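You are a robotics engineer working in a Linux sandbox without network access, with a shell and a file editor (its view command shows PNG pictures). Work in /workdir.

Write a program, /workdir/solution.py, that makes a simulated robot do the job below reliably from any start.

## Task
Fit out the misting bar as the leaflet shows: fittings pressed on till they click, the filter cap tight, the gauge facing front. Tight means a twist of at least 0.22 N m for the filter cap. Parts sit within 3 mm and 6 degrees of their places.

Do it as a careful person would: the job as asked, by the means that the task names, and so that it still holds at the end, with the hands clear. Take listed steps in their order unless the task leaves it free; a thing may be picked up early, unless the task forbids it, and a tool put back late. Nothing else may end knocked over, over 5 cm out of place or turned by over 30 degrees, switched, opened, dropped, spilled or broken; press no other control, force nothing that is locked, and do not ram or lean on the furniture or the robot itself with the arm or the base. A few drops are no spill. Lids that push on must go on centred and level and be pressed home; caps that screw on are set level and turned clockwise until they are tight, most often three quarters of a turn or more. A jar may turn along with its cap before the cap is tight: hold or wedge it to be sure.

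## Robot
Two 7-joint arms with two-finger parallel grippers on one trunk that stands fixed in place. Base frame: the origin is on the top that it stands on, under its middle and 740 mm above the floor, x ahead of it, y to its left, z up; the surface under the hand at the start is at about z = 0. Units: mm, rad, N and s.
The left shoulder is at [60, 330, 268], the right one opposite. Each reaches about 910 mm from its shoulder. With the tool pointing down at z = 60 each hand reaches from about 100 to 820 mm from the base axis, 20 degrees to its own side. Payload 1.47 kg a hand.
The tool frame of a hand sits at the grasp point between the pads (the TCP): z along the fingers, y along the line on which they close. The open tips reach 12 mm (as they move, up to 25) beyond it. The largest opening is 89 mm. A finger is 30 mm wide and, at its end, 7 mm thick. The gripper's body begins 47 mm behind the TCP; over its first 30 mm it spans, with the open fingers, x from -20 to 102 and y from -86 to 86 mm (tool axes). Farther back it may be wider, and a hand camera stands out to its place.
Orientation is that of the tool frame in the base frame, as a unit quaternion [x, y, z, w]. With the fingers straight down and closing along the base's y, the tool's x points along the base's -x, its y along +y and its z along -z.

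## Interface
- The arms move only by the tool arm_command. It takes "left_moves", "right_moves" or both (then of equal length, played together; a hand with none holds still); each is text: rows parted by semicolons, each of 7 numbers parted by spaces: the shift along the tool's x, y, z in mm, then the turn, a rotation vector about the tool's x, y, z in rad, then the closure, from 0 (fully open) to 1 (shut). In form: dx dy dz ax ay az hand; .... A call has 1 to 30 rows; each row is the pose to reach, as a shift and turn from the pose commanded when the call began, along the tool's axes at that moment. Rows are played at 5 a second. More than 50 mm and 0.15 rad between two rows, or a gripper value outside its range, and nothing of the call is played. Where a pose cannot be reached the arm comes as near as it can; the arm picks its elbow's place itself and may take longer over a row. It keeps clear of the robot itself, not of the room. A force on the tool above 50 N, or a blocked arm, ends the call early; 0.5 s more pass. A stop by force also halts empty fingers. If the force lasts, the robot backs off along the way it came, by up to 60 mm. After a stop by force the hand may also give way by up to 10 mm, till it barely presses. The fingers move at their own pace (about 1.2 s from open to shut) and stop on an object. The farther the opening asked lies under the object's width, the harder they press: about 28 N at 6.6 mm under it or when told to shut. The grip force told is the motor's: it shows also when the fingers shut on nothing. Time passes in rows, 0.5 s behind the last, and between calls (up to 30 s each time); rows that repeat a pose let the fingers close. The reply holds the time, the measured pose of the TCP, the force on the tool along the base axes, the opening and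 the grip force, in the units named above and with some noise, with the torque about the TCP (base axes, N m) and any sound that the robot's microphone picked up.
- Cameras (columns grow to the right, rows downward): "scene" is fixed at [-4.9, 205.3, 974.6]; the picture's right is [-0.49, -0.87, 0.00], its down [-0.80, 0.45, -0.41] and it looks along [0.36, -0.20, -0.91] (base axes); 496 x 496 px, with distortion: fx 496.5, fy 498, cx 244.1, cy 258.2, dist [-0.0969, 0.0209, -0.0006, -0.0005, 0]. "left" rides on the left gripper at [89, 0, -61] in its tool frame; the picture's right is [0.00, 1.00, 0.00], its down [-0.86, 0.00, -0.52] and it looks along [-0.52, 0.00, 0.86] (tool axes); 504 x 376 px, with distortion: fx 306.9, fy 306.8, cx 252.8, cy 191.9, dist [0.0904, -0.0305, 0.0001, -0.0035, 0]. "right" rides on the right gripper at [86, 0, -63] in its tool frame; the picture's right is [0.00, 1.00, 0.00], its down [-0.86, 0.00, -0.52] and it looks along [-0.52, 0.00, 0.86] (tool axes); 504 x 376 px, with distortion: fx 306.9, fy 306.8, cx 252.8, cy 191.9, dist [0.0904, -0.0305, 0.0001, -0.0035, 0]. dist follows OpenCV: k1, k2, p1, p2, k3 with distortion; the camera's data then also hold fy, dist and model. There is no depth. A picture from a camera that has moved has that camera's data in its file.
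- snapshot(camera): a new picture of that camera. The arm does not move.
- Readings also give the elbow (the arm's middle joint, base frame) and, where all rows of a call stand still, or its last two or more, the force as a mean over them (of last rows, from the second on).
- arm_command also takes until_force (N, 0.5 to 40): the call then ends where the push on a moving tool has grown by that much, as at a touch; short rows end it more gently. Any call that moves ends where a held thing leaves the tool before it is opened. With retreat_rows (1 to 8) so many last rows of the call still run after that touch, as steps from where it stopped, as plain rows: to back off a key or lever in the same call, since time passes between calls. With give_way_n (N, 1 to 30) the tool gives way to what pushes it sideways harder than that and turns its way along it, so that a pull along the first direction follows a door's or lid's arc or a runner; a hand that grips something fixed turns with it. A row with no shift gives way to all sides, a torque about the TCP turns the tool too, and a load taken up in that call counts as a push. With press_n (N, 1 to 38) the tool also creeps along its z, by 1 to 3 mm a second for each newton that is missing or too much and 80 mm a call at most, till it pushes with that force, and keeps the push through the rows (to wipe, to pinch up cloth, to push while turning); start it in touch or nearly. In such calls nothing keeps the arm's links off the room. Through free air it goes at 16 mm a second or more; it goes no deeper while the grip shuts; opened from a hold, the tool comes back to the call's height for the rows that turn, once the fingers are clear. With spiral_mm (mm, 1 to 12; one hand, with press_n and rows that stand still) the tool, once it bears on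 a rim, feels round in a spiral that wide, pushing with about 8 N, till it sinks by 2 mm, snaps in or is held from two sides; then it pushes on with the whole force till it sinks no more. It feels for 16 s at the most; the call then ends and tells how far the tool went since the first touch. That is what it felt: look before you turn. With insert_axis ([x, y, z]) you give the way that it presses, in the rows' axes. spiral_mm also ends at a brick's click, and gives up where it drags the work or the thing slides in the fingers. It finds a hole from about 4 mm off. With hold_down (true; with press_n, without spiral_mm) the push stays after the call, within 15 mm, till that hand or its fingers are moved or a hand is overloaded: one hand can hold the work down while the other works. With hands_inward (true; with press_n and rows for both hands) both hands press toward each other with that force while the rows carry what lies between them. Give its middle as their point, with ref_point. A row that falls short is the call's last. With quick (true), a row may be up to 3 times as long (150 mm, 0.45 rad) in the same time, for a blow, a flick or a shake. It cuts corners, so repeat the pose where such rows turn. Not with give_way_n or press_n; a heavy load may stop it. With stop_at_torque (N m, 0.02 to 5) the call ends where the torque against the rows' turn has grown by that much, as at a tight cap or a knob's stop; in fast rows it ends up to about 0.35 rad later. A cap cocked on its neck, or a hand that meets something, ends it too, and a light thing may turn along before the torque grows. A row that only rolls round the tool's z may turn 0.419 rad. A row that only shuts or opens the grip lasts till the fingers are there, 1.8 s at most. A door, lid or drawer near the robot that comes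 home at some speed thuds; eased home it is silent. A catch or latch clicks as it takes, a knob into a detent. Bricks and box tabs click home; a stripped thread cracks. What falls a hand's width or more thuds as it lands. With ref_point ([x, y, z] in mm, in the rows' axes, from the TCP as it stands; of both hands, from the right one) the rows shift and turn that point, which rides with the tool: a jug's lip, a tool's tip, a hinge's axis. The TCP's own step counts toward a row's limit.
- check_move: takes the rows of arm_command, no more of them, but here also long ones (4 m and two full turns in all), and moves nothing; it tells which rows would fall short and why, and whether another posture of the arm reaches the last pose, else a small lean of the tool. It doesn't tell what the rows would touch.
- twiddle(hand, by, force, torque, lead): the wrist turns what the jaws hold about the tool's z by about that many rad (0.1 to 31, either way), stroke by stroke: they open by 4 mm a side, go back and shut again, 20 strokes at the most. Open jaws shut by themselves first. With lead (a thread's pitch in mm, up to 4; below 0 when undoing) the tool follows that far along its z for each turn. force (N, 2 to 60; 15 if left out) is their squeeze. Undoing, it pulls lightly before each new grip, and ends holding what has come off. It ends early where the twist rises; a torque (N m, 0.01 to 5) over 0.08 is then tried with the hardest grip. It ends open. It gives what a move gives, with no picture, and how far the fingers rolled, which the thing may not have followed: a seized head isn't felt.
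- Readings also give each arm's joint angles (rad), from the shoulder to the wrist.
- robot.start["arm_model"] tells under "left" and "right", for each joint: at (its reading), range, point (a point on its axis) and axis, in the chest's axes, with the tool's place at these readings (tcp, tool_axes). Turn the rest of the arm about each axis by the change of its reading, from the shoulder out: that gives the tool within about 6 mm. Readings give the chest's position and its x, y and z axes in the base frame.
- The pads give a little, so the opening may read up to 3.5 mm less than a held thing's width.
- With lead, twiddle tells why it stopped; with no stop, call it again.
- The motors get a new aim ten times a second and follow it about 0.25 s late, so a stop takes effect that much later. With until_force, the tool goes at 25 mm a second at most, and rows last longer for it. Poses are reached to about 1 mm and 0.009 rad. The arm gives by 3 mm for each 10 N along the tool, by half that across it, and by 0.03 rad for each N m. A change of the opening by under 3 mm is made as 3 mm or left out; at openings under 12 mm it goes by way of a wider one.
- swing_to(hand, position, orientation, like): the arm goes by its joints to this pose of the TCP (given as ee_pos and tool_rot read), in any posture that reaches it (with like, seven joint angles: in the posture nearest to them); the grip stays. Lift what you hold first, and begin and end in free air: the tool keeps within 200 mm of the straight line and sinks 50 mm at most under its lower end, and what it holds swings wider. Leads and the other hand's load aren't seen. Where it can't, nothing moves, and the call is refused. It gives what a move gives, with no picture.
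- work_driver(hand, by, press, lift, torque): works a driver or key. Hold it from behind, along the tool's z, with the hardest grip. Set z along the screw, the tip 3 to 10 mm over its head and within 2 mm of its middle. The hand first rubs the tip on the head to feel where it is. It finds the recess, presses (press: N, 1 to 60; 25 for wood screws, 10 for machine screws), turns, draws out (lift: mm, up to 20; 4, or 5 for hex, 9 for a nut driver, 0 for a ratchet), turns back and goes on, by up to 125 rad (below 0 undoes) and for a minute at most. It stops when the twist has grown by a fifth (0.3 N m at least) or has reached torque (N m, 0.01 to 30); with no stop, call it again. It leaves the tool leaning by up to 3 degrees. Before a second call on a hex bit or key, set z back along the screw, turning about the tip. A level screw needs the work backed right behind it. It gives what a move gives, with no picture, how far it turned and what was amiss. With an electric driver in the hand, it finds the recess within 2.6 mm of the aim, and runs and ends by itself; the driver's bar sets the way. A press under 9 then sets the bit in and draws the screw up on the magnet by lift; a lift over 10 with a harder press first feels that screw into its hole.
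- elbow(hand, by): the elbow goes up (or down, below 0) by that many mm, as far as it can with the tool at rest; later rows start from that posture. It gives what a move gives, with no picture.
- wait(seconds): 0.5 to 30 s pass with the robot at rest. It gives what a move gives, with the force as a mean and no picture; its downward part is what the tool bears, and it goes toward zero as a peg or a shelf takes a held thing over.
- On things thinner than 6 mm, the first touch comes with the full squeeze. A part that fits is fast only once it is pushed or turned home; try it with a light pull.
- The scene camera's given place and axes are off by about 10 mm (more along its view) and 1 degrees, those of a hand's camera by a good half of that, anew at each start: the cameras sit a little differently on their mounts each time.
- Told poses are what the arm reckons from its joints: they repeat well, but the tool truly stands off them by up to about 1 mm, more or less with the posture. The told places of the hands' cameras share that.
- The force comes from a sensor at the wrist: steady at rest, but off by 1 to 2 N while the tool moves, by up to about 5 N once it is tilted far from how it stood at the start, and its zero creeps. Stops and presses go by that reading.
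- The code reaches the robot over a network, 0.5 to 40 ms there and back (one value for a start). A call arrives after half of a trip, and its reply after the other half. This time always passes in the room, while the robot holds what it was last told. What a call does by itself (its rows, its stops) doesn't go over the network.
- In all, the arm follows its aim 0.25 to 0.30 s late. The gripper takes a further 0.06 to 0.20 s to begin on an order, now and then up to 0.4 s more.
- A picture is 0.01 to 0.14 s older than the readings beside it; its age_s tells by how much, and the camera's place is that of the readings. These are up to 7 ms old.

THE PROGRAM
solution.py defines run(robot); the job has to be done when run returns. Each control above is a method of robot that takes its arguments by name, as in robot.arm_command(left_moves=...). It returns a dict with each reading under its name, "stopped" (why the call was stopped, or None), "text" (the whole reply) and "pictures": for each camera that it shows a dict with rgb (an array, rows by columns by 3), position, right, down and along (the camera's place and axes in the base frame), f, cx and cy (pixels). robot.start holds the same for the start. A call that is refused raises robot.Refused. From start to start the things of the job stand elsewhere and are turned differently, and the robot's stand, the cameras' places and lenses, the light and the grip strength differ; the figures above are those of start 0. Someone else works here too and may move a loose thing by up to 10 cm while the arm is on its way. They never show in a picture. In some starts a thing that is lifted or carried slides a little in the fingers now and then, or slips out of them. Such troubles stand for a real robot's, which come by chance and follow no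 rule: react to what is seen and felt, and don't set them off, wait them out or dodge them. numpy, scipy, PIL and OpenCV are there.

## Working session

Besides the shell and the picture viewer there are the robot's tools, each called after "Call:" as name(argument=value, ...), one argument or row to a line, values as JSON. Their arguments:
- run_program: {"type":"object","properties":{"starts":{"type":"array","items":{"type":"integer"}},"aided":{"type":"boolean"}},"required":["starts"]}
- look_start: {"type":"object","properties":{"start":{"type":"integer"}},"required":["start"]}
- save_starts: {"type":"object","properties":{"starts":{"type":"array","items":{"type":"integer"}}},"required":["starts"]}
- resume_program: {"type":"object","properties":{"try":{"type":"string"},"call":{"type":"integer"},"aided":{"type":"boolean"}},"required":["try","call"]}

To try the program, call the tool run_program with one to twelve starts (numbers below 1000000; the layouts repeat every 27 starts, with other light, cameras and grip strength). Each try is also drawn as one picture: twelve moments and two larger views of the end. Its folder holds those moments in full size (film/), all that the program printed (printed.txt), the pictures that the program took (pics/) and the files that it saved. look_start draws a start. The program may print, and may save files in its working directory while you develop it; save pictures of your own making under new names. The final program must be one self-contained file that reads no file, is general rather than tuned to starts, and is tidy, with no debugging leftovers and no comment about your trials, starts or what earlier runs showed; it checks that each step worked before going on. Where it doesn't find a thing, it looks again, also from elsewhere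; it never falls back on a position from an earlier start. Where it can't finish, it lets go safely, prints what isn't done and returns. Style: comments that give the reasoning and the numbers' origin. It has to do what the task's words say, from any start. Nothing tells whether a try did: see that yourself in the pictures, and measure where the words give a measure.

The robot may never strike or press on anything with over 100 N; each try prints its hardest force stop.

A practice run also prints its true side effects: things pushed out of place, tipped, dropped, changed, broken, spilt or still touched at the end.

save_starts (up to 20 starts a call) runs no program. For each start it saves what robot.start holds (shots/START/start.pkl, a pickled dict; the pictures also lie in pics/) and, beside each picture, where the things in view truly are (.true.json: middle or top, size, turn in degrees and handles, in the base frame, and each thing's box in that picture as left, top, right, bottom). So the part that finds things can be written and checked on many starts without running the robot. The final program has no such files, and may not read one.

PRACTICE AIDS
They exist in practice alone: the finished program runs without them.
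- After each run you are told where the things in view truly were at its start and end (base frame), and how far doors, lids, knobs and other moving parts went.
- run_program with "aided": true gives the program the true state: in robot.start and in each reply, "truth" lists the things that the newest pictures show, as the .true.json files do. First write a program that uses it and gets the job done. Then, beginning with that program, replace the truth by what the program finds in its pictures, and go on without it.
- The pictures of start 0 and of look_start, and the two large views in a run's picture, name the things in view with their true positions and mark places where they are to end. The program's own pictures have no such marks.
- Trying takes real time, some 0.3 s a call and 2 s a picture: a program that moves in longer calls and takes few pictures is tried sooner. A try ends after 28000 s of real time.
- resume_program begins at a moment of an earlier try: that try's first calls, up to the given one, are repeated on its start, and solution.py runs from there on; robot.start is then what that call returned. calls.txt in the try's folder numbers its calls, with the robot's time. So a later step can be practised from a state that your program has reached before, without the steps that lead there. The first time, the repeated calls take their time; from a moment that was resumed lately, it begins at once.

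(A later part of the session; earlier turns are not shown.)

```bash
cd /workdir; cat src/c_vision.py
```

```text
# --------------------------------------------------------------------------------------
# Seeing. Pictures become maps of how well each pixel fits each colour of the kit; a thing
# is located by laying its outline on the edges of these maps in several pictures at once.
# --------------------------------------------------------------------------------------


def ramp(value, zero, one):
    return np.clip((value - zero) / (one - zero), 0, 1)


TABLE_TINT = np.array([-0.18, 0.16])  # the table's log ratios of red and blue to green, in white light


def colour_maps(rgb, casts):
    """Membership from 0 to 1 in each colour. Log ratios to green don't change with shade;
    the ramps lie in the gaps between the materials' measured ratios. `casts` gathers the
    camera's colour cast, picture by picture, as read from the table."""
    level = np.log(cv2.GaussianBlur(rgb.astype(np.float32), (0, 0), 0.6) + 8)
    u, v = level[..., 0] - level[..., 1], level[..., 2] - level[..., 1]
    bluish = (v - u > 0.22) & (v - u < 0.55)
    if bluish.mean() > 0.15:
        casts.append([np.median(u[bluish]), np.median(v[bluish])] - TABLE_TINT)
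    cast = np.float32(np.median(casts, 0) if casts else (0, 0))
    u, v, light = u - cast[0], v - cast[1], level.max(-1)
    light = light - np.median(light)
    gold, redness, blueness = -u - v, u + 0.5 * v, v + 0.4 * u
    grey = ramp(np.hypot(u - 0.035, v + 0.055), 0.19, 0.12)  # warmed by light from the boards
    warm = ramp(u, -0.15, 0) * ramp(redness, 0.35, 0.2)
    maps = {
        "red": ramp(redness, 0.22, 0.42),
        "yellow": warm * ramp(gold, 0.35, 0.7),
        "brass": warm * ramp(gold, 0.17, 0.29) * ramp(gold, 1.0, 0.7),
        "green": ramp(gold, 0.25, 0.55) * ramp(u, 0, -0.2),
        "blue": ramp(blueness, 0.15, 0.27) * ramp(u, 0.2, 0.05),
        "white": grey * ramp(light, -0.3, 0.1),
        "metal": grey,
        "steel": grey,
        "black": ramp(light, -0.45, -0.85) * ramp(np.hypot(u, v), 0.45, 0.25),
        "wood": warm * ramp(v, -0.1, -0.18) * ramp(gold, 0.35, 0.22) * ramp(u - 0.2 * light, 0.3, 0.2),
        "rack": warm * ramp(u - 0.2 * light, 0.17, 0.27) * ramp(gold, 0.28, 0.18),
        "table": ramp(v - u, 0.08, 0.2) * ramp(blueness, 0.27, 0.15),
        "none": np.zeros_like(u),
    }
    return np.uint8(np.stack([maps[c] for c in COLOURS]) * 255)


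def sample(image, pixels):
    """Bilinear look-up at pixels (rows, columns, 2); zero outside the picture."""
    return cv2.remap(image, pixels.astype(np.float32), None, cv2.INTER_LINEAR).astype(np.float32)


class View:
    """A picture of a hand's camera."""

    def __init__(self, picture, hand):
        self.hand, self.tool, self.gap, self.told = hand, hand.pose, hand.gap, told_camera(picture)
        self.rgb = np.ascontiguousarray(picture["rgb"])
        self.maps = colour_maps(self.rgb, hand.casts)
        self.focal = np.array([picture["f"], picture.get("fy", picture["f"])])
        self.centre = np.array([picture["cx"], picture["cy"]])
        self.lens = np.asarray(picture.get("dist", np.zeros(5)), float)
        self.mask_fingers()

    @property
    def camera(self):
        return self.told @ self.hand.correction

    @property
    def eye(self):
        return self.camera[:3, 3]

    def project(self, points):
        local = carry(inverse(self.camera), points)
        # Points far outside the field of view are held at its rim, where the lens model still holds.
        flat = np.clip(local[..., :2] / np.maximum(local[..., 2:], 1e-3), -1.3, 1.3)
        x, y = flat[..., 0], flat[..., 1]
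        k1, k2, p1, p2, k3 = self.lens
        square = x * x + y * y
        radial = 1 + square * (k1 + square * (k2 + square * k3))
        bent = np.stack([x * radial + 2 * p1 * x * y + p2 * (square + 2 * x * x),
                         y * radial + 2 * p2 * x * y + p1 * (square + 2 * y * y)], -1)
        return bent * self.focal + self.centre

    def cover(self, image, corners, value):
        """Paints the outline of a convex solid."""
        if carry(inverse(self.camera), corners)[:, 2].min() > 5:
            cv2.fillConvexPoly(image, cv2.convexHull(np.int32(np.round(self.project(corners)))), value)

    def mask_fingers(self):
        """`open` marks the pixels that the fingers don't hide; more is left out while the
        camera's place on the hand is still uncertain."""
        self.open = np.zeros(self.rgb.shape[:2], np.uint8)
        self.open[2:-2, 2:-2] = 255
        slack = 0.0 if self.hand.calibrated else 9.0
        for corners in finger_corners(self.gap)[[0, 1, 2, 4, 5, 6]]:
            self.cover(self.open, carry(self.tool, corners + slack * np.sign(corners - corners.mean(0))), 0)

    def without(self, others):
        """This view, less the pixels that things other than the boards account for."""
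        view = copy.copy(self)
        view.open = self.open.copy()
        for other in others:
            for piece in other.shape.pieces if other.name != "board" else ():
                self.cover(view.open, carry(other.pose, piece.corners), 0)
        return view

    def colour_at(self, colours, pixels):
        """Membership of each pixel (nearest look-up) in its colour, and whether it is in view."""
        rows, columns = self.open.shape
        u = np.clip(pixels[..., 0] + 0.5, 0, columns - 1).astype(int)
        v = np.clip(pixels[..., 1] + 0.5, 0, rows - 1).astype(int)
        return self.maps[colours, v, u] / 255, self.open[v, u] > 0


def struck(shape, eye, points, reach, colours=None):
    """Whether the line from the eye through each point, `reach` times as long, meets a piece
    (of the point's colour, if colours are given). All in the shape's frame."""
    rays = (points - eye) * reach
    towards = shape.middles - eye
    along = np.clip(rays @ towards.T / dot(rays, rays)[:, None], 0, 1)
    near = dot(towards, towards) - 2 * along * (rays @ towards.T) + along ** 2 * dot(rays, rays)[:, None] < shape.radii ** 2
    ray, piece = np.nonzero(near if colours is None else near & (colours[:, None] == shape.colours))
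    height = (shape.planes[..., :3] @ eye + shape.planes[..., 3])[piece]
    rate = (shape.planes[piece, :, :3] @ rays[ray, :, None])[..., 0]
    share = -height / np.where(np.abs(rate) < 1e-9, 1e-9, rate)
    enter = np.where(rate < -1e-9, share, 0).max(1, initial=0)
    leave = np.where(rate >= -1e-9, share, 1).min(1, initial=1)
    result = np.zeros(len(points), bool)
    result[ray[enter < leave]] = True
    return result


class Outline:
    """The points of a shape's outline that a view shows, with the way out of it at each."""

    def __init__(self, view, shape, frame, others=()):
        self.view = view
        eye = carry(inverse(frame), view.eye)
        sight = shape.points - eye
        facing = dot(shape.normals, sight[:, None])
        colours = shape.colours[shape.owner]
        rim = np.flatnonzero((facing[:, 0] * facing[:, 1] < 0) & (colours != "none"))
        points, colours = shape.points[rim], colours[rim]
        out = unit(np.cross(shape.tangents[rim], sight[rim]))
        out *= np.sign(dot(out, shape.normals[rim].sum(1)))[:, None]
        # A point counts if nothing hides it, and if no piece of its own colour lies beside it.
        lifted = points + 0.1 * out - 0.4 * unit(sight[rim])
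        beside = points + out * length(sight[rim])[:, None] * 1.5 / view.focal[0]
        shown = ~struck(shape, eye, lifted, 1) & ~struck(shape, eye, beside, 2, colours)
        self.whole = shown.sum()
        for other in others:
            into = inverse(other.pose)
            shown &= ~struck(other.shape, carry(into, view.eye), carry(into @ frame, lifted), 0.99)
        shown &= view.colour_at(0, view.project(carry(frame, points)))[1]
        self.points, self.out = points[shown], out[shown]
        self.colours = np.array([COLOURS.index(c) for c in colours[shown]], int)
        self.pieces = shape.owner[rim][shown]

    def match(self, frame, reach):
        """Searches `reach` pixels in and out for the edge at which each point's colour ends.
        Returns the points, their pixels per mm of motion, the edges' offsets and their clarity."""
        view = self.view
        points, out = carry(frame, self.points), self.out @ frame[:3, :3].T
        pixels = view.project(points)
        way = view.project(points + 0.1 * out) - pixels
        offsets = np.arange(-reach - 2, reach + 2.1, 0.5)
        line = pixels[:, None] + unit(way)[:, None] * offsets[:, None]
        member = np.zeros(line.shape[:2], np.float32)
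        for colour in np.unique(self.colours):
            member[self.colours == colour] = sample(view.maps[colour], line[self.colours == colour]) / 255
        rgb, in_view = sample(view.rgb, line), sample(view.open, line) > 250
        # The colour must end within 2 px of the edge; the picture's own slope then places it finely.
        ending = np.maximum(member[:, :-8] - member[:, 8:], 0) * (in_view[:, :-8] & in_view[:, 8:])
        slope = length(rgb[:, 6:-2] - rgb[:, 2:-6])
        offsets = offsets[4:-4]
        rating = ending * np.sqrt(slope) * np.exp(-0.5 * (offsets / reach) ** 2)
        best, row = rating.argmax(1), np.arange(len(points))
        near = np.abs(offsets - offsets[best, None]) <= 1.5
        peak = np.maximum(slope - 0.7 * (slope * near).max(1, keepdims=True), 0) * near + 1e-6 * near
        clarity = ending[row, best] * ramp(slope[row, best], 4, 14)
        return points, out * 10 * length(way)[:, None], peak @ offsets / peak.sum(1), clarity


FREE = np.array([8, 8, 8, 0.4, 0.4, 0.4])  # how far a first guess may be off: mm and rad, along the base axes
STANDING = np.array([8, 8, 0.5, 1e-3, 1e-3, 0.4])  # the same for a part that stands upright
FLAT = np.array([15, 15, 1e-3, 1e-6, 1e-6, 0.1])  # and for a large thing that stands flat on the table


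def outlines(views, shape, frame, others=()):
    found = [Outline(view, shape, frame, others) for view in views]
    return [o for o in found if len(o.points) >= 6]


def edge_equations(outline, frame, reach, pivot):
    """The weighted rows that tie a small motion about the pivot to the edges found."""
    points, rate, offset, clarity = outline.match(frame, reach)
    weight = np.sqrt(clarity / (1 + (offset / (0.35 * reach)) ** 2))
    # The errors of one picture go together, so its points count as 30 at the most.
    weight *= np.sqrt(min(1, 30 / len(points))) / 0.4
    return np.hstack([rate, np.cross(points - pivot, rate)]) * weight[:, None], offset * weight


def fit(views, shape, frame, spread=FREE, others=(), reaches=(6, 4, 3, 2), axes=np.eye(3)):
    """Moves a shape till its outline lies on the edges (Gauss-Newton). `spread` tells how
    far, along and about `axes`, it is likely to be from the pose given."""
    basis = np.kron(np.eye(2), axes) * spread
    moved = np.zeros(6)
    for reach in reaches:
        seen = outlines(views, shape, frame, others)
        for _ in range(2 if seen else 0):
            pivot = carry(frame, shape.middle)
            rows, offsets = (np.concatenate(part) for part in zip(*(edge_equations(o, frame, reach, pivot) for o in seen)))
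            rows = rows @ basis
            step = np.linalg.solve(rows.T @ rows + np.eye(6), rows.T @ offsets - moved)
            moved += step
            frame = about(pivot, basis @ step) @ frame
    return frame


def agreement(views, shape, frame, others=()):
    """The share of a shape's visible outline that lies on an edge of the right colour, and
    how many whole outlines the pictures show between them."""
    shares, weights = [], []
    for outline in outlines(views, shape, frame, others):
        _, _, offset, clarity = outline.match(frame, 3)
        # Bare steel often mirrors what lies beside it, so a missing edge there says little.
        trust = np.where(outline.colours == COLOURS.index("steel"), 0.3, 1)
        shares.append(np.average(np.sqrt(clarity) * np.exp(-0.5 * (offset / 1.2) ** 2), weights=trust))
        weights.append(len(offset) / outline.whole)
    # A quarter of a picture of no agreement is counted in, so that a glimpse proves little.
    return np.dot(shares, weights) / (sum(weights) + 0.25), sum(weights)


MOUNT = np.array([8, 8, 8, 0.012, 0.012, 0.012])  # how far a camera may sit off its told place, by the task's figures


def reconcile(hand, sightings, thing):
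    """A first guess at a camera's true place, from the poses that single pictures give a thing."""
    first = sightings[0][1]
    pixels = np.array([view.project(carry(frame, thing.shape.middles)) for view, frame in sightings])

    def misfit(moved):
        hand.correction, thing.pose = twist(moved[:6] * MOUNT), first @ twist(moved[6:] * FLAT)
        seen = np.array([view.project(carry(thing.pose, thing.shape.middles)) for view, _ in sightings])
        return np.r_[(seen - pixels).ravel() / 5, moved]

    misfit(least_squares(misfit, np.zeros(12), loss="soft_l1").x)


def calibrate(hand, views, things, reaches=(8, 5, 3, 2, 2)):
    """Finds the camera's true place on its hand together with the poses of flat-standing
    things: only the right place makes pictures from different sides agree."""
    size = 6 * len(things)
    spread = np.r_[np.tile(FLAT, len(things)), MOUNT]
    moved = np.r_[np.zeros(size), step_of(hand.correction)] / spread
    for reach in reaches:
        seen = [(k, o) for k, t in enumerate(things) for o in outlines(views, t.shape, t.pose)]
        for _ in range(3):
            normal, right = np.eye(size + 6), -moved
            for k, outline in seen:
                thing, view = things[k], outline.view
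                rows, offsets = edge_equations(outline, thing.pose, reach, thing.middle)
                full = np.zeros((len(rows), size + 6))
                full[:, 6 * k:6 * k + 6] = rows
                if view.hand is hand:
                    about_eye = np.hstack([rows[:, :3], rows[:, 3:] + np.cross(thing.middle - view.eye, rows[:, :3])])
                    full[:, size:] = -about_eye @ np.kron(np.eye(2), view.camera[:3, :3])
                full *= spread
                normal, right = normal + full.T @ full, right + full.T @ offsets
            step = np.linalg.solve(normal, right)
            moved, step = moved + step, (step * spread).reshape(-1, 6)
            for thing, own in zip(things, step):
                thing.pose = about(thing.middle, own) @ thing.pose
            hand.correction = hand.correction @ twist(step[-1])


def patches(views, mark, space, low, high):
    """The three most telling free places where the pictures agree on a patch of colour."""
    colour, width, height = mark
    xs, ys = (np.arange(low[k], high[k], width / 5) for k in (0, 1))
    points = np.stack(np.meshgrid(xs, ys, [height], indexing="ij"), -1)[:, :, 0]
    total, seen = 0, 0.5
    for view in views:
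        member, shown = view.colour_at(COLOURS.index(colour), view.project(points))
        total, seen = total + member * shown, seen + shown
    share = total / seen
    # A patch of the right width stands out from its surroundings; a wide area does not.
    rating = cv2.GaussianBlur(share, (0, 0), 1.5) - 0.8 * cv2.GaussianBlur(share, (0, 0), 6)
    peaks = (rating == cv2.dilate(rating, np.ones((9, 9)))) & (rating > 0.07) & (seen > 1)
    places = points[peaks][np.argsort(-rating[peaks])]
    return places[(space.round_points(places) > 0) & ~space.covered(places)][:3]


def colour_score(views, thing, frames):
    """How well each pose puts the thing's inside on its colours and its shell off them."""
    means = []
    for spots in (thing.inside, thing.shell):
        points, total, seen = carry(frames, spots[:, :3]), 0, 0.3
        for view in views:
            member, shown = view.colour_at(spots[:, 3].astype(int), view.project(points))
            total, seen = total + member * shown, seen + shown
        counted = (frames[..., 2:3, 2] < 0.96) | (spots[:, 2] > thing.spigot - 1)  # an upright spigot is hidden
        means.append(dot(total / seen, counted) / counted.sum(-1))
    return means[0] - 0.5 * means[1]


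def hovering(part, frames, space):
    """How far each pose floats over what lies under it. Upright on a rack, a spigot is in a hole."""
    points = carry(frames, part.shape.corners[::2])
    height = (points[..., 2] - space.ground(points)).min(-1)
    racked = (frames[..., 2, 2] > 0.96) & (space.ground(frames[..., :3, 3]) == RACK_TOP)
    return height + part.spigot * racked


def buried(thing, frame, others):
    """Whether a thing in this pose would reach well into another, as the leaflet's drawings would."""
    points = carry(frame, thing.shape.corners[::3] * 0.8 + thing.shape.middle * 0.2)
    return any(np.mean(o.shape.depth(carry(inverse(o.pose), points)).max(1) > 0.5) > 0.15
               for o in others if thing.flat or o.name != "board")


def apart(thing, frame, other):
    """How far the ends of a thing's axis (of a flat thing: its corners) lie apart in two poses."""
    marks = thing.shape.corners if thing.flat else thing.shape.middle * [[0], [2]]
    return length(carry(frame, marks) - carry(other, marks)).max()


def rough_poses(views, thing, mark, place, space):
    """Climbs toward the best colour score from many orientations at a patch, each by 30
    random steps at a time. Returns every climber's score and pose."""
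    frames = turn(UP, thing.yaws)
    if not thing.flat:
        frames = np.concatenate([frames @ turn(X, 90 * DEG), turn(UP, np.arange(7) * np.pi / 7), frames[:1] @ turn(Y, np.pi)])
    spots = thing.inside[thing.inside[:, 3] == COLOURS.index(mark[0]), :3]
    frames = pose((place - carry(frames, RANDOM.choice(spots, 30))) * [1, 1, 0], frames[:, None, :3, :3])
    size = length(thing.shape.corners - thing.shape.middle).max()
    stir = max(mark[1], 18) * np.r_[0.15, 0.15, 0, np.array([not thing.flat, not thing.flat, 1]) * 0.15 / size]
    for scale in (1, 1, 0.7, 0.5, 0.3, 0):
        frames = frames.reshape(-1, 4, 4)
        if not thing.flat:
            frames = raised(frames, -hovering(thing, frames, space))
        scores = colour_score(views, thing, frames).reshape(-1, 30)
        best = frames[30 * np.arange(len(scores)) + scores.argmax(1)]
        steps = RANDOM.normal(size=(len(best), 30, 6)) * stir * scale * (np.arange(30) > 0)[:, None]
        frames = about(carry(best, thing.shape.middle)[:, None], steps) @ best[:, None]
    return list(zip(scores.max(1), best))


def facing_views(views, place, count):
    """The pictures that show a place largest."""
    showing = [v for v in views if v.colour_at(0, v.project(place[None]))[1][0]]
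    return sorted(showing, key=lambda v: length(v.eye - place))[:count]


def merit(views, thing, frame, others):
    """How sure it is that a thing stands in a pose: by its edges, its colours and its footing."""
    score = (agreement(views, thing.shape, frame, others)[0] + colour_score(views, thing, frame)) / 2
    if not thing.flat:
        space = Space(others)
        score -= 0.03 * max(abs(hovering(thing, frame, space)) - 3, 0) + space.covered(carry(frame, thing.shape.middle[None]))[0]
    # Seen from above, a part looks much the same on its head, but seldom stands so.
    return score - buried(thing, frame, others) - (frame[2, 2] < -0.5) * (0.3 if thing.squat else 0.06)


def settle(views, thing, frame, others, stages=4):
    """Refines a rough pose; returns it with its merit."""
    spread, reaches = (FLAT, (12, 8, 5, 3)) if thing.flat else (FREE, (6, 4, 3, 2))
    frame = fit(views, thing.shape, frame, spread, others, reaches[:stages])
    if not thing.flat and abs(frame[2, 2]) > 0.8:
        # A part that is nearly upright stands quite upright, unless an edge props it up.
        middle = carry(frame, thing.shape.middle)
        upright = about(middle, np.r_[0, 0, 0, swivel(frame[:3, 2], UP * frame[2, 2])]) @ frame
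        rise = -hovering(thing, upright, Space(others))
        if rise < 3.5:
            frame = fit(views, thing.shape, raised(upright, rise), STANDING, others, reaches[stages - 2:stages])
    return frame, merit(views, thing, frame, others)


def search(views, thing, others, low=(80, -650), high=(640, 780)):
    """The best pose for a thing within an area, and its merit."""
    others = [t for t in others if t.pose is not None and t is not thing]
    views = [view.without(others) for view in views]
    space = Space(others)
    rough = []
    for mark in thing.marks:
        for place in patches(views, mark, space, low, high):
            near = views if thing.flat else facing_views(views, place, 6)
            rough += [(score, frame, near) for score, frame in rough_poses(near, thing, mark, place, space)
                      if not buried(thing, frame, others)]
    # Colours tell the place well but the orientation poorly: the edges decide among the best.
    distinct = []
    for score, frame, near in sorted(rough, key=lambda r: -r[0]):
        if len(distinct) < 12 and all(apart(thing, frame, other) > 8 for other, _ in distinct):
            distinct.append((frame, near))
    tried = sorted(((*settle(near, thing, frame, others, 2), near) for frame, near in distinct), key=lambda t: -t[1])
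    return max((settle(near, thing, frame, others) for frame, _, near in tried[:3]), key=lambda f: f[1], default=(None, 0))


def locate_in_hand(view, part, frame):
    """A held part's pose, and whether it was seen. It can only have slid or swivelled along
    the pads; where it hasn't, the pose it was taken in is better than one picture's."""
    axes, pad = view.tool[:3, :3], carry(view.tool, (0, 0, 18))

    def rated(start, shift, tilt):
        found = fit([view], part.shape, start, np.array([shift, 0.3, shift, 0.005, tilt, 0.005]), axes=axes)
        return found, agreement([view], part.shape, found)[0]

    kept, score = rated(frame, 0.5, 0.01)
    x, z, tilt = grid(np.arange(-12, 13, 3), np.arange(-12, 13, 3), np.arange(-40, 41, 10) * DEG)
    starts = about(pad, np.hstack([np.outer(x, axes[:, 0]) + np.outer(z, axes[:, 2]), np.outer(tilt, axes[:, 1])])) @ frame
    starts = [frame, *starts[np.argsort(-colour_score([view], part, starts))[:5]]]
    slid, slid_score = max((rated(start, 4, 0.15) for start in starts), key=lambda r: r[1])
    return slid if slid_score > score + 0.1 else kept, max(score, slid_score) > 0.2


def choose_rack(views, board):
    """Gives a board the rack, long or short, that the pictures show on it."""
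    shapes = [board_shape(rack_length) for rack_length in RACK_LENGTHS]
    fits = [(shape, fit(views, shape, board.pose @ turn(UP, half), FLAT, (), (8, 5, 3))) for shape in shapes for half in (0, np.pi)]
    board.shape, board.pose = max(fits, key=lambda found: agreement(views, *found)[0])


def needle_contrast(view, face):
    """How much darker than its flanks the line is on which a dial's needle rests: from the
    hub down to the left. `face` has its origin in the middle of that side of the gauge."""
    along, aside, right, up = np.meshgrid(np.arange(0, 13), [0, -5, 5], np.arange(-2, 2.1, 0.5), np.arange(-2, 2.1), indexing="ij")
    points = np.stack([right + (aside - along) * 0.707, up - (aside + along) * 0.707, 0 * up], -1)
    pixels = view.project(carry(face, points.reshape(-1, 3))).reshape(13 * 3, -1, 2)
    level = np.log(sample(view.rgb, pixels)[..., 1] + 8).reshape(13, 3, -1)
    return np.max(np.median(level[:, 1:].min(1) - level[:, 0], 0))


def find_clutter(views, known):
    """Whatever else is large and stands on the table, as balls: a block of 16 mm cells from
    which every cell is carved away through which a picture shows the table."""
    cells = np.stack(np.meshgrid(np.arange(70, 660, 16), np.arange(-800, 800, 16), np.arange(8, 280, 16), indexing="ij"), -1)
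    points = cells.reshape(-1, 3)
    seen, bare = np.zeros((2, len(points)))
    for view in views:
        member, shown = view.colour_at(COLOURS.index("table"), view.project(points))
        seen, bare = seen + shown, bare + member * shown
    solid = ((seen >= 2) & (bare < 0.8)).reshape(cells.shape[:3])
    feet = cells[:, :, 0].reshape(-1, 3)
    clear_of_known = Space(known, floor=-np.inf).round_points(feet) > 25
    # Loose parts are under 64 mm wide and so don't count.
    solid[..., 0] = ndimage.binary_opening(solid[..., 0] & clear_of_known.reshape(solid.shape[:2]), np.ones((4, 4)))
    solid = np.logical_and.accumulate(solid, axis=2)
    skin = solid & ~ndimage.binary_erosion(solid)
    clutter = Thing("clutter", Shape([drum("none", -2, -1, 1)], np.insert(cells[skin], 3, 13, axis=1)), [])
    clutter.pose = pose()
    return clutter
```

```bash
cd /workdir; cat src/d_space.py src/e_hand.py
```

```text
# --------------------------------------------------------------------------------------
# Keeping clear. A light thing is pushed away without any force stop, so every pose and
# path is checked against a model of the hand and of everything that was seen.
# --------------------------------------------------------------------------------------

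WIDEST = 88.8
PAD_HALF, PAD_LENGTH = 15.0, 37.0


def tip_reach(gap):
    """How far the fingertips stand beyond the TCP: they swing on an arc (found by touch)."""
    return np.interp(gap, [0, 20, 40, 60, WIDEST], [25.2, 26.1, 25.2, 22.1, 13.1])


def fingertip(gap):
    """The middle of the inner edge of the fingertip on the tool's +y side."""
    gap = np.asarray(gap, float)
    return np.stack([0 * gap, gap / 2, tip_reach(gap)], -1)


# A finger's pad, its backing, its link and its knuckle, as (low, high) from that edge.
FINGER_BOXES = np.array([((-15.5, 0, -PAD_LENGTH), (15.5, 6.5, 0)), ((-8.5, 0, -41), (8.5, 13, -7)),
                         ((-15, 1, -53), (15, 32, -39)), ((-16, 1, -92), (16, 51, -51))])


def finger_corners(gap):
    """The corners of both fingers' boxes in the tool frame: (..., box, corner, 3)."""
    one = np.array([box_corners(*box) for box in FINGER_BOXES]) + fingertip(gap)[..., None, None, :]
    return np.concatenate([one, one * [1, -1, 1]], -3)


# Palm, body, the block at its back, camera, camera stalk and wrist, each 3 mm over size.
BODY_BOXES = np.array([((-25, -55, -78), (34, 55, -42)), ((-40, -55, -153), (40, 55, -72)),
                       ((-61, -18, -121), (-30, 18, -75)), ((69, -16, -100), (113, 16, -59)),
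                       ((33, -16, -128), (92, 16, -88)), ((-42, -53, -200), (42, 53, -150))], float)
BODY_CORNERS = np.vstack([box_corners(*box) for box in BODY_BOXES])
HAND_BOX = np.array([(-61, -96, -200), (113, 96, 27)], float)

WRIST = (0, 0, -247)  # where the last two joints' axes pass each other, in the tool frame

# The arms' own columns, with the berth that the robot keeps, and the mast between them:
# its foot, the plate on that, and its rod.
ROBOT_BALLS = np.array(rod((60, 330, -20), (60, 330, 290), 72) + rod((60, -330, -20), (60, -330, 290), 72) + rod((0, 0, 0), (0, 0, 45), 50)
                       + rod((0, 13, 95), (63, 13, 95), 15) + rod((0, -13, 95), (63, -13, 95), 15) + rod((0, 0, 100), (-150, 0, 700), 30))


class Space:
    """The obstacles of the moment, in the base frame."""

    def __init__(self, things, balls=ROBOT_BALLS, floor=0.0):
        things = [t for t in things if t.pose is not None]
        self.floor = floor
        self.balls = np.vstack([np.reshape(balls, (-1, 4))] + [moved_balls(t.pose, t.shape.balls) for t in things])
        self.slabs = [(inverse(t.pose @ frame), low, high) for t in things for frame, low, high in t.shape.slabs]

    def from_flats(self, points):
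        """Distance from points to the table and the slabs."""
        room = points[..., 2] - self.floor
        for into, low, high in self.slabs:
            room = np.minimum(room, box_distance(carry(into, points), low, high))
        return room

    def ground(self, points):
        """The height of the table, board, rack or plate under each point. Their outermost
        3 mm don't count, or a part that lies against one would seem to lie on it."""
        height = np.zeros(points.shape[:-1])
        for into, low, high in self.slabs:
            if into[2, 2] > 0.99 and high[2] <= RACK_TOP:
                flat = carry(into, points)[..., :2]
                height = np.maximum(height, high[2] * ((flat > low[:2] + 3) & (flat < high[:2] - 3)).all(-1))
        return height

    def from_balls(self, balls):
        """The room between each set of balls (sets, balls, 4) and the obstacles' balls."""
        room, others = np.full(len(balls), np.inf), self.balls
        for k in range(balls.shape[1] if len(others) else 0):
            centres = balls[:, k, :3]
            square = dot(centres, centres)[:, None] - 2 * centres @ others[:, :3].T + dot(others[:, :3], others[:, :3])
            room = np.minimum(room, (np.sqrt(np.abs(square)) - others[:, 3]).min(-1) - balls[:, k, 3])
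        return room

    def round_balls(self, balls):
        """The room left round each set of balls."""
        return np.minimum((self.from_flats(balls[..., :3]) - balls[..., 3]).min(-1), self.from_balls(balls))

    def round_points(self, points):
        return self.round_balls(np.insert(points, 3, 0, axis=1)[:, None])

    def covered(self, points):
        """Whether some obstacle stands on the table right under each point."""
        return self.from_balls(np.insert(points * [1, 1, 0] + 8 * UP, 3, 0, axis=1)[:, None]) < -1

    def under_hand(self, tools, gap):
        """The room between the hand, at each tool pose, and the table and the slabs."""
        fingers = finger_corners(np.broadcast_to(gap, len(tools))).reshape(len(tools), 64, 3)
        return np.minimum(*(self.from_flats(carry(tools, corners)).min(-1) for corners in (fingers, BODY_CORNERS)))

    def beside_hand(self, tools, gap, enough=30.0):
        """The room between the hand and the obstacles' balls, counted up to `enough`."""
        room, places = np.full(len(tools), float(enough)), tools[:, :3, 3]
        extent = places.min(0, initial=np.inf), places.max(0, initial=-np.inf)
        balls = self.balls[box_distance(self.balls[:, :3], *extent) - self.balls[:, 3] < 215 + enough]  # the hand's length
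        points = carry(inverse(tools), balls[:, :3])
        tool, ball = np.nonzero(box_distance(points, *HAND_BOX) - balls[:, 3] < enough)
        points = points[tool, ball]
        points[:, 1] = np.abs(points[:, 1])
        from_tip = points - fingertip(np.broadcast_to(gap, len(tools))[tool])
        gaps = [box_distance(points, *box) for box in BODY_BOXES] + [box_distance(from_tip, *box) for box in FINGER_BOXES]
        np.minimum.at(room, tool, np.min(gaps, 0) - balls[ball, 3])
        return room

    def round_hand(self, tools, gap):
        return np.minimum(self.under_hand(tools, gap), self.beside_hand(tools, gap))


def moved_balls(frames, balls):
    centres = carry(frames, balls[:, :3])
    return np.concatenate([centres, np.broadcast_to(balls[:, 3:], centres.shape[:-1] + (1,))], -1)


class Chain:
    """An arm's kinematics, from the joint axes that the robot tells at the start."""

    def __init__(self, model, chest):
        self.at = np.array(model["at"])
        self.low, self.high = np.array(model["range"]).T
        self.points = carry(chest, model["point"] + [model["tcp"]])
        self.axes = unit(np.array(model["axis"]) @ chest[:3, :3].T)
        self.tool = chest[:3, :3] @ Rotation.from_matrix(np.transpose(model["tool_axes"])).as_matrix()
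        self.shoulder = self.points[0]
        self.crosses = np.array([np.cross(np.eye(3), axis) for axis in self.axes])

    def forward(self, joints):
        """Tool poses, and the points and axes of the joints, for a stack of postures."""
        change = (joints - self.at)[..., None, None]
        turns = np.eye(3) + np.sin(change) * self.crosses + (1 - np.cos(change)) * (self.crosses @ self.crosses)
        axes, place = np.eye(3), np.tile(self.shoulder, (len(joints), 1))
        places, lines = [], []
        for j in range(7):
            axes = axes @ turns[:, j]
            places.append(place)
            lines.append(axes @ self.axes[j])
            place = place + axes @ (self.points[j + 1] - self.points[j])
        return pose(place, axes @ self.tool), np.stack(places, 1), np.stack(lines, 1)

    def solve(self, tools, joints):
        """Damped Newton steps to the tool poses. The third joint keeps the elbow's swivel."""
        joints, error = joints.copy(), np.ones(len(joints))
        live = np.arange(len(joints))
        for _ in range(30):
            reached, places, lines = self.forward(joints[live])
            swing = Rotation.from_matrix(tools[live, :3, :3] @ np.swapaxes(reached[:, :3, :3], 1, 2)).as_rotvec()
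            miss = np.hstack([(tools[live, :3, 3] - reached[:, :3, 3]) / 300, swing])  # 300 mm count as 1 rad
            error[live] = np.abs(miss).max(1)
            rates = np.concatenate([np.cross(lines, reached[:, None, :3, 3] - places) / 300, lines], 2)
            rates[:, 2] = 0
            step = (rates @ np.linalg.solve(np.swapaxes(rates, 1, 2) @ rates + 1e-3 * np.eye(6), miss[..., None]))[..., 0]
            joints[live] += step / np.maximum(1, 2 * np.abs(step).max(1, keepdims=True))
            live = live[error[live] > 3e-4]
            if not len(live):
                break
        joints[:, ::2] = (joints[:, ::2] + np.pi) % (2 * np.pi) - np.pi
        return joints, error < 2e-3

    def strain(self, joints):
        """How awkward postures are: near a limit, folded, stretched or with a straight wrist."""
        spare, wrist = np.minimum(joints - self.low, self.high - joints), np.abs(joints[:, 5])
        cost = (0.6 * np.abs(joints[:, 2]) + 5 * np.maximum(0.45 - spare, 0).sum(1) + 1.0 * (joints[:, 5] < 0)
                + 5 * np.maximum(0.6 - wrist, 0) + 3 * np.maximum(np.abs(joints[:, 3] - 1.85) - 0.85, 0))
        return np.where((spare.min(1) < 0.08) | (wrist < 0.3) | (joints[:, 3] < 0.65), np.inf, cost)

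    def link_balls(self, joints):
        """Balls round the elbow, the forearm and the wrist."""
        tools, places, _ = self.forward(joints)
        elbow, wrist, flange = places[:, 3], places[:, 5], places[:, 6]
        centres = [elbow + (wrist - elbow) * share for share in np.linspace(0, 1, 6)]
        centres += [flange, carry(tools, (0, 0, -200)), carry(tools, (0, 0, -250))]
        radii = np.broadcast_to([[75.], [70], [65], [65], [65], [65], [48], [48], [58]], (len(joints), 9, 1))
        return np.concatenate([np.stack(centres, 1), radii], 2)

    def arm_balls(self, joints):
        """The whole arm as the other one has to avoid it. The shoulder's housing stands out to
        the inner side, and the upper arm rises from there."""
        _, places, lines = self.forward(joints[None])
        housing = self.shoulder + 78 * lines[0, 1] * self.axes[0, 2]
        knee = housing + 0.3 * (places[0, 2] - self.shoulder)
        return np.vstack([rod(housing, knee, 58), rod(knee, places[0, 2], 58), self.link_balls(joints[None])[0]])

    def postures(self, tools, space, rise=0.0):
        """For each tool pose the easiest posture, at the top of a straight rise, and its strain.
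        Close to the shoulder the wrist may have to bend backward or be turned over."""
        joints, cost = self.postures_like(tools, space, rise, grid([0, -0.5, 0.5, -1, 1], [0], [1.3]))
        cramped = np.flatnonzero(np.isinf(cost) & (length((carry(tools, WRIST) - self.shoulder)[:, :2]) < 380))
        if len(cramped):
            joints[cramped], cost[cramped] = self.postures_like(tools[cramped], space, rise, grid([0, -0.7, 0.7, -1.5, 1.5], [0, -2, 2], [-0.8]))
        return joints, cost

    def postures_like(self, tools, space, rise, seeds):
        """The same, starting from these swivels of the elbow and turns and bends of the wrist."""
        count = len(seeds[0])
        index, seed = grid(np.arange(len(tools)), np.arange(count))
        joints = np.zeros((len(index), 7))
        joints[:, [2, 4, 5]], joints[:, 3] = np.transpose(seeds)[seed], 1.9
        joints[:, 0] = self.axes[0, 2] * heading(carry(tools, WRIST)[index] - self.shoulder) - 0.6 * joints[:, 2]
        joints[:, 6] = step_of(inverse(self.forward(joints)[0]) @ tools[index])[:, 5] * self.roll_sense()
        cost = np.zeros(len(index))
        for height in sorted({0.0, rise}):
            live = np.flatnonzero(np.isfinite(cost))
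            if not len(live):
                break
            solved, reached = self.solve(raised(tools[index[live]], height), joints[live])
            jumped = (np.abs(solved - joints[live]).max(1) > 1.2) | (solved[:, 5] * joints[live, 5] < 0)
            joints[live] = solved
            cost[live] = np.where(reached & ~(jumped & (height > 0)), np.maximum(cost[live], self.strain(solved)), np.inf)
            live = np.flatnonzero(np.isfinite(cost))
            room = space.round_balls(self.link_balls(joints[live]))
            cost[live] += np.where(room > 3, np.maximum(25 - room, 0) / 30, np.inf)
        best = cost.reshape(-1, count).argmin(1) + np.arange(len(tools)) * count
        return joints[best], cost[best]

    def perch(self, joints, height):
        """The posture that a straight rise from the one given leads to, as far as it is easy."""
        tool = self.forward(joints[None])[0]
        for rise in np.linspace(0, height, 2 + int(max(height, 0) / 30))[1:] if height > 0 else ():
            solved, reached = self.solve(raised(tool, rise), joints[None])
            if not reached[0] or self.strain(solved)[0] > self.strain(joints[None])[0] + 1:
                break
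            joints = solved[0]
        return joints

    def tool_at(self, joints):
        return self.forward(joints[None])[0][0]

    def roll_sense(self):
        return np.sign(self.axes[6] @ self.tool[:, 2])


# --------------------------------------------------------------------------------------
# Moving a hand.
# --------------------------------------------------------------------------------------


BERTH = 20.0  # the room that is kept on the way through free air


def told_camera(picture):
    axes = np.column_stack([picture["right"], picture["down"], picture["along"]])
    return pose(picture["position"], Rotation.from_matrix(axes).as_matrix())


class Hand:
    """One arm with its gripper and camera. `link.reply` holds the newest readings."""

    def __init__(self, side, link):
        self.side, self.link, self.robot = side, link, link.robot
        start = link.reply
        chest = pose(start["chest position"], np.transpose(start["chest axes"]))
        self.chain = Chain(link.robot.start["arm_model"][side], chest)
        self.outward = np.sign(self.chain.shoulder[1])
        self.opening = WIDEST  # the opening that was last asked for
        self.part, self.grasp = None, None  # what it holds, and that part's pose in the tool frame
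        self.hold, self.origin = None, None  # how it holds it, and where it took it from
        self.aim, self.mishaps = self.pose, []  # the pose it last made for, and those that failed
        self.mount = inverse(self.pose) @ told_camera(start["pictures"][side])
        self.correction = pose()  # from the camera's told place to its true one
        self.calibrated, self.casts = False, []

    def reading(self, name):
        return np.array(self.link.reply[f"{self.side}_{name}"], float)

    @property
    def pose(self):
        return pose(self.reading("ee_pos"), Rotation.from_quat(self.reading("tool_rot")).as_matrix())

    @property
    def joints(self):
        return self.reading("joint angles")

    @property
    def gap(self):
        return float(self.reading("finger_gap"))

    @property
    def force(self):
        return self.reading("contact_force")

    @property
    def torque(self):
        """About the vertical."""
        return self.reading("wrist_torque")[2]

    @property
    def foot_height(self):
        """The height of the lowest point of what it holds."""
        return np.inf if self.part is None else carry(self.pose @ self.grasp, self.part.shape.corners)[:, 2].min()

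    def play(self, steps, **options):
        """Plays rows of shifts and turns along the tool's axes; returns why they stopped."""
        closure = np.clip(1 - self.opening / WIDEST, 0, 1)
        rows = ";".join(" ".join(f"{v:.4f}" for v in (*step, closure)) for step in steps)
        return self.link.call("arm_command", **{f"{self.side}_moves": rows}, **options)["stopped"]

    def rows_to(self, target, stride):
        step = step_of(inverse(self.pose) @ target)
        count = int(np.clip(np.ceil(max(length(step[:3]) / stride, length(step[3:]) / 0.12)), 1, 30))
        return np.outer(np.arange(1, count + 1) / count, step)

    def glide(self, target, stride=40.0):
        """A straight move through free air. Rows count from the commanded pose, so taking
        the step from the measured one also takes out the arm's standing error."""
        stopped = self.play(self.rows_to(target, stride))
        if stopped or length(self.pose[:3, 3] - target[:3, 3]) > 5:
            raise Setback(f"the {self.side} hand did not get there: {stopped or 'out of reach'}")

    def feel(self, target, force, stride=3.0):
        """A slow straight move that ends at a touch; returns whether there was one."""
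        return bool(self.play(self.rows_to(target, stride), until_force=force))

    def shift(self, by, rows=1, **options):
        """A step along the base axes from the commanded pose, for use under load."""
        step = np.r_[self.pose[:3, :3].T @ by, 0, 0, 0]
        return self.play(np.outer(np.arange(1, rows + 1) / rows, step), **options)

    def roll(self, by, sink=0.0, pace=0.12, **options):
        """Turns the hand about its own axis, by `pace` rad a row, while it advances along it."""
        rows = int(abs(by) / pace) + 1
        return self.play(np.outer(np.arange(1, rows + 1) / rows, [0, 0, sink, 0, 0, by]), **options)

    def swivel(self, by, pivot, **options):
        """Turns the hand about the vertical through a pivot."""
        rows = int(abs(by) / 0.12) + 1
        return self.play(np.outer(np.arange(1, rows + 1) / rows, np.r_[0, 0, 0, by * self.pose[2, :3]]),
                         ref_point=carry(inverse(self.pose), pivot).tolist(), **options)

    def grip(self, opening):
        if abs(opening - self.opening) > 0.5:
            self.opening = opening
            self.play(np.zeros((1, 6)))

    def lower(self, target, force=6.0):
        """A straight move toward things, slow enough to stop at one that was not seen."""
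        if self.feel(target, force, 25.0) or length(self.pose[:3, 3] - target[:3, 3]) > 5:
            raise Setback(f"something is in the {self.side} hand's way")

    def rise(self, height):
        """Straight up by that much, or as far as the arm goes with ease."""
        height = self.chain.tool_at(self.chain.perch(self.joints, height))[2, 3] - self.chain.tool_at(self.joints)[2, 3]
        if height > 5:
            self.glide(raised(self.pose, height))

    def relax(self, free):
        """Takes back the arm's push, given the force that it read in free air. The figures
        are the arm's give in mm per N, sideways and downward."""
        push = self.force - free
        if length(push) > 3:
            self.shift(push * [0.3, 0.3, 0.6])

    def room(self, tools, space):
        """The room round the hand and what it holds."""
        room = space.round_hand(tools, self.gap)
        return room if self.part is None else np.minimum(room, space.round_balls(moved_balls(tools @ self.grasp, self.part.shape.balls)))

    def clear_swing(self, start, stop, space):
        """Whether there is room on the way between two postures."""
        joints = np.linspace(start, stop, 3 + int(np.abs(stop - start).max() / 0.1))
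        room = np.minimum(self.room(self.chain.forward(joints)[0], space), space.round_balls(self.chain.link_balls(joints)))
        # The ends are what they are; on the way no less room than there is accepted.
        return room.min() >= min(BERTH, room[0] - 2, room[-1] - 2)

    def legs(self, start, stop):
        """The stops that a swing needs, since the robot keeps within 200 mm of the straight
        line and sinks 50 mm at most. It can't stop with its wrist straight."""
        joints = np.linspace(start, stop, 21)
        places = self.chain.forward(joints)[0][:, :3, 3]
        line = places[-1] - places[0]
        share = np.clip((places - places[0]) @ line / max(line @ line, 1e-6), 0, 1)
        bent = [k for k in (10, 8, 12, 6, 14) if abs(joints[k, 5]) > 0.3]
        if not bent or (length(places - places[0] - np.outer(share, line)).max() < 160 and places[:, 2].min() > places[[0, -1], 2].min() - 35):
            return [stop]
        return self.legs(start, joints[bent[0]]) + self.legs(joints[bent[0]], stop)

    def tucked(self, joints):
        """A high, elbow-up posture, fingers down, that faces the same way as the one given."""
        wrist = self.chain.forward(joints[None])[1][0, 5] - self.chain.shoulder
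        return np.array([self.chain.axes[0, 2] * heading(wrist), -0.5, 0, 1.95, 0, np.pi - 1.45, joints[6]])

    def ways_round(self, goal, space):
        """Postures to go by: none, then ever higher ones, then chance ones near those."""
        first, last = self.tucked(self.joints), self.tucked(goal)
        between = (first + last) / 2
        yield from ([], [(2 * between + self.joints + goal) / 4], [between], [first], [last], [first, last])
        for _ in range(60):
            vias = [first, last] + RANDOM.uniform(0, 0.8, (2, 1)) * [self.joints - first, goal - last] + RANDOM.normal(0, 0.3, (2, 7))
            tools = self.chain.forward(vias)[0]
            if np.isfinite(self.chain.strain(vias)).all() and tools[:, 2, 3].min() > 200 and self.room(tools, space).min() > BERTH:
                yield vias

    def travel(self, goal, space):
        """Swings to a posture; returns whether there was a way that the robot accepts."""
        refusals = 0
        for way in self.ways_round(goal, space):
            stretches = list(zip([self.joints, *way], [*way, goal]))
            if refusals < 2 and all(self.clear_swing(*stretch, space) for stretch in stretches):
                try:
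                    for stretch in stretches:
                        for joints in self.legs(*stretch):
                            self.swing(joints)
                    return True
                except self.robot.Refused:
                    refusals += 1
        return False

    def swing(self, joints):
        if np.abs(joints - self.joints).max() < 0.01:
            return
        tool = self.chain.tool_at(joints)
        reply = self.link.call("swing_to", hand=self.side, position=tool[:3, 3].tolist(), like=joints.tolist(),
                               orientation=Rotation.from_matrix(tool[:3, :3]).as_quat().tolist())
        if reply["stopped"]:
            raise Setback(f"the {self.side} hand's swing was stopped: {reply['stopped']}")

    def viewpoints(self, target, distance, space, dislike):
        """The best postures from which the camera sees a point; `dislike` rates lines of sight."""
        tools = leaning_tools(circle(12), [0, 17 * DEG, 34 * DEG], circle(6))
        # The target is put 9 degrees off the picture's middle, on the side away from the fingers.
        sights = (tools @ self.mount)[:, :3, :3] @ unit([0, -0.16, 1])
        tools[:, :3, 3] = target - sights * distance - tools[:, :3, :3] @ self.mount[:3, 3]
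        good = (self.room(tools, space) >= BERTH) & (sights[:, 2] < -0.6)
        joints, cost = self.chain.postures(tools[good], space)
        cost += 0.25 * np.abs(joints - self.joints).max(1) + 1.5 * angle(sights[good], -UP) ** 2 + dislike(sights[good])
        return [joints[k] for k in np.argsort(cost)[:5] if np.isfinite(cost[k])]

    def rest_posture(self):
        """Curled up and turned to the back, which leaves the other arm most room."""
        return np.array([self.chain.axes[0, 2] * self.outward * 155 * DEG, -0.1, 0, 1.85, 0, 2.1, self.joints[6]])

    def distrust(self, tools):
        """A cost for poses like those in which things went wrong before."""
        cost = np.zeros(len(tools))
        for failed in self.mishaps:
            change = step_of(inverse(failed) @ tools)
            cost += 4 * np.exp(-(length(change[:, :3]) / 50) ** 2 - (length(change[:, 3:]) / (25 * DEG)) ** 2)
        return cost


class Link:
    """Passes calls to the robot and keeps the newest readings and sounds."""

    def __init__(self, robot):
        self.robot, self.reply, self.sounds = robot, robot.start, []

    def call(self, name, **arguments):
        self.reply = getattr(self.robot, name)(**arguments)
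        if self.reply.get("heard"):
            self.sounds.append(str(self.reply["heard"]))
        return self.reply
```

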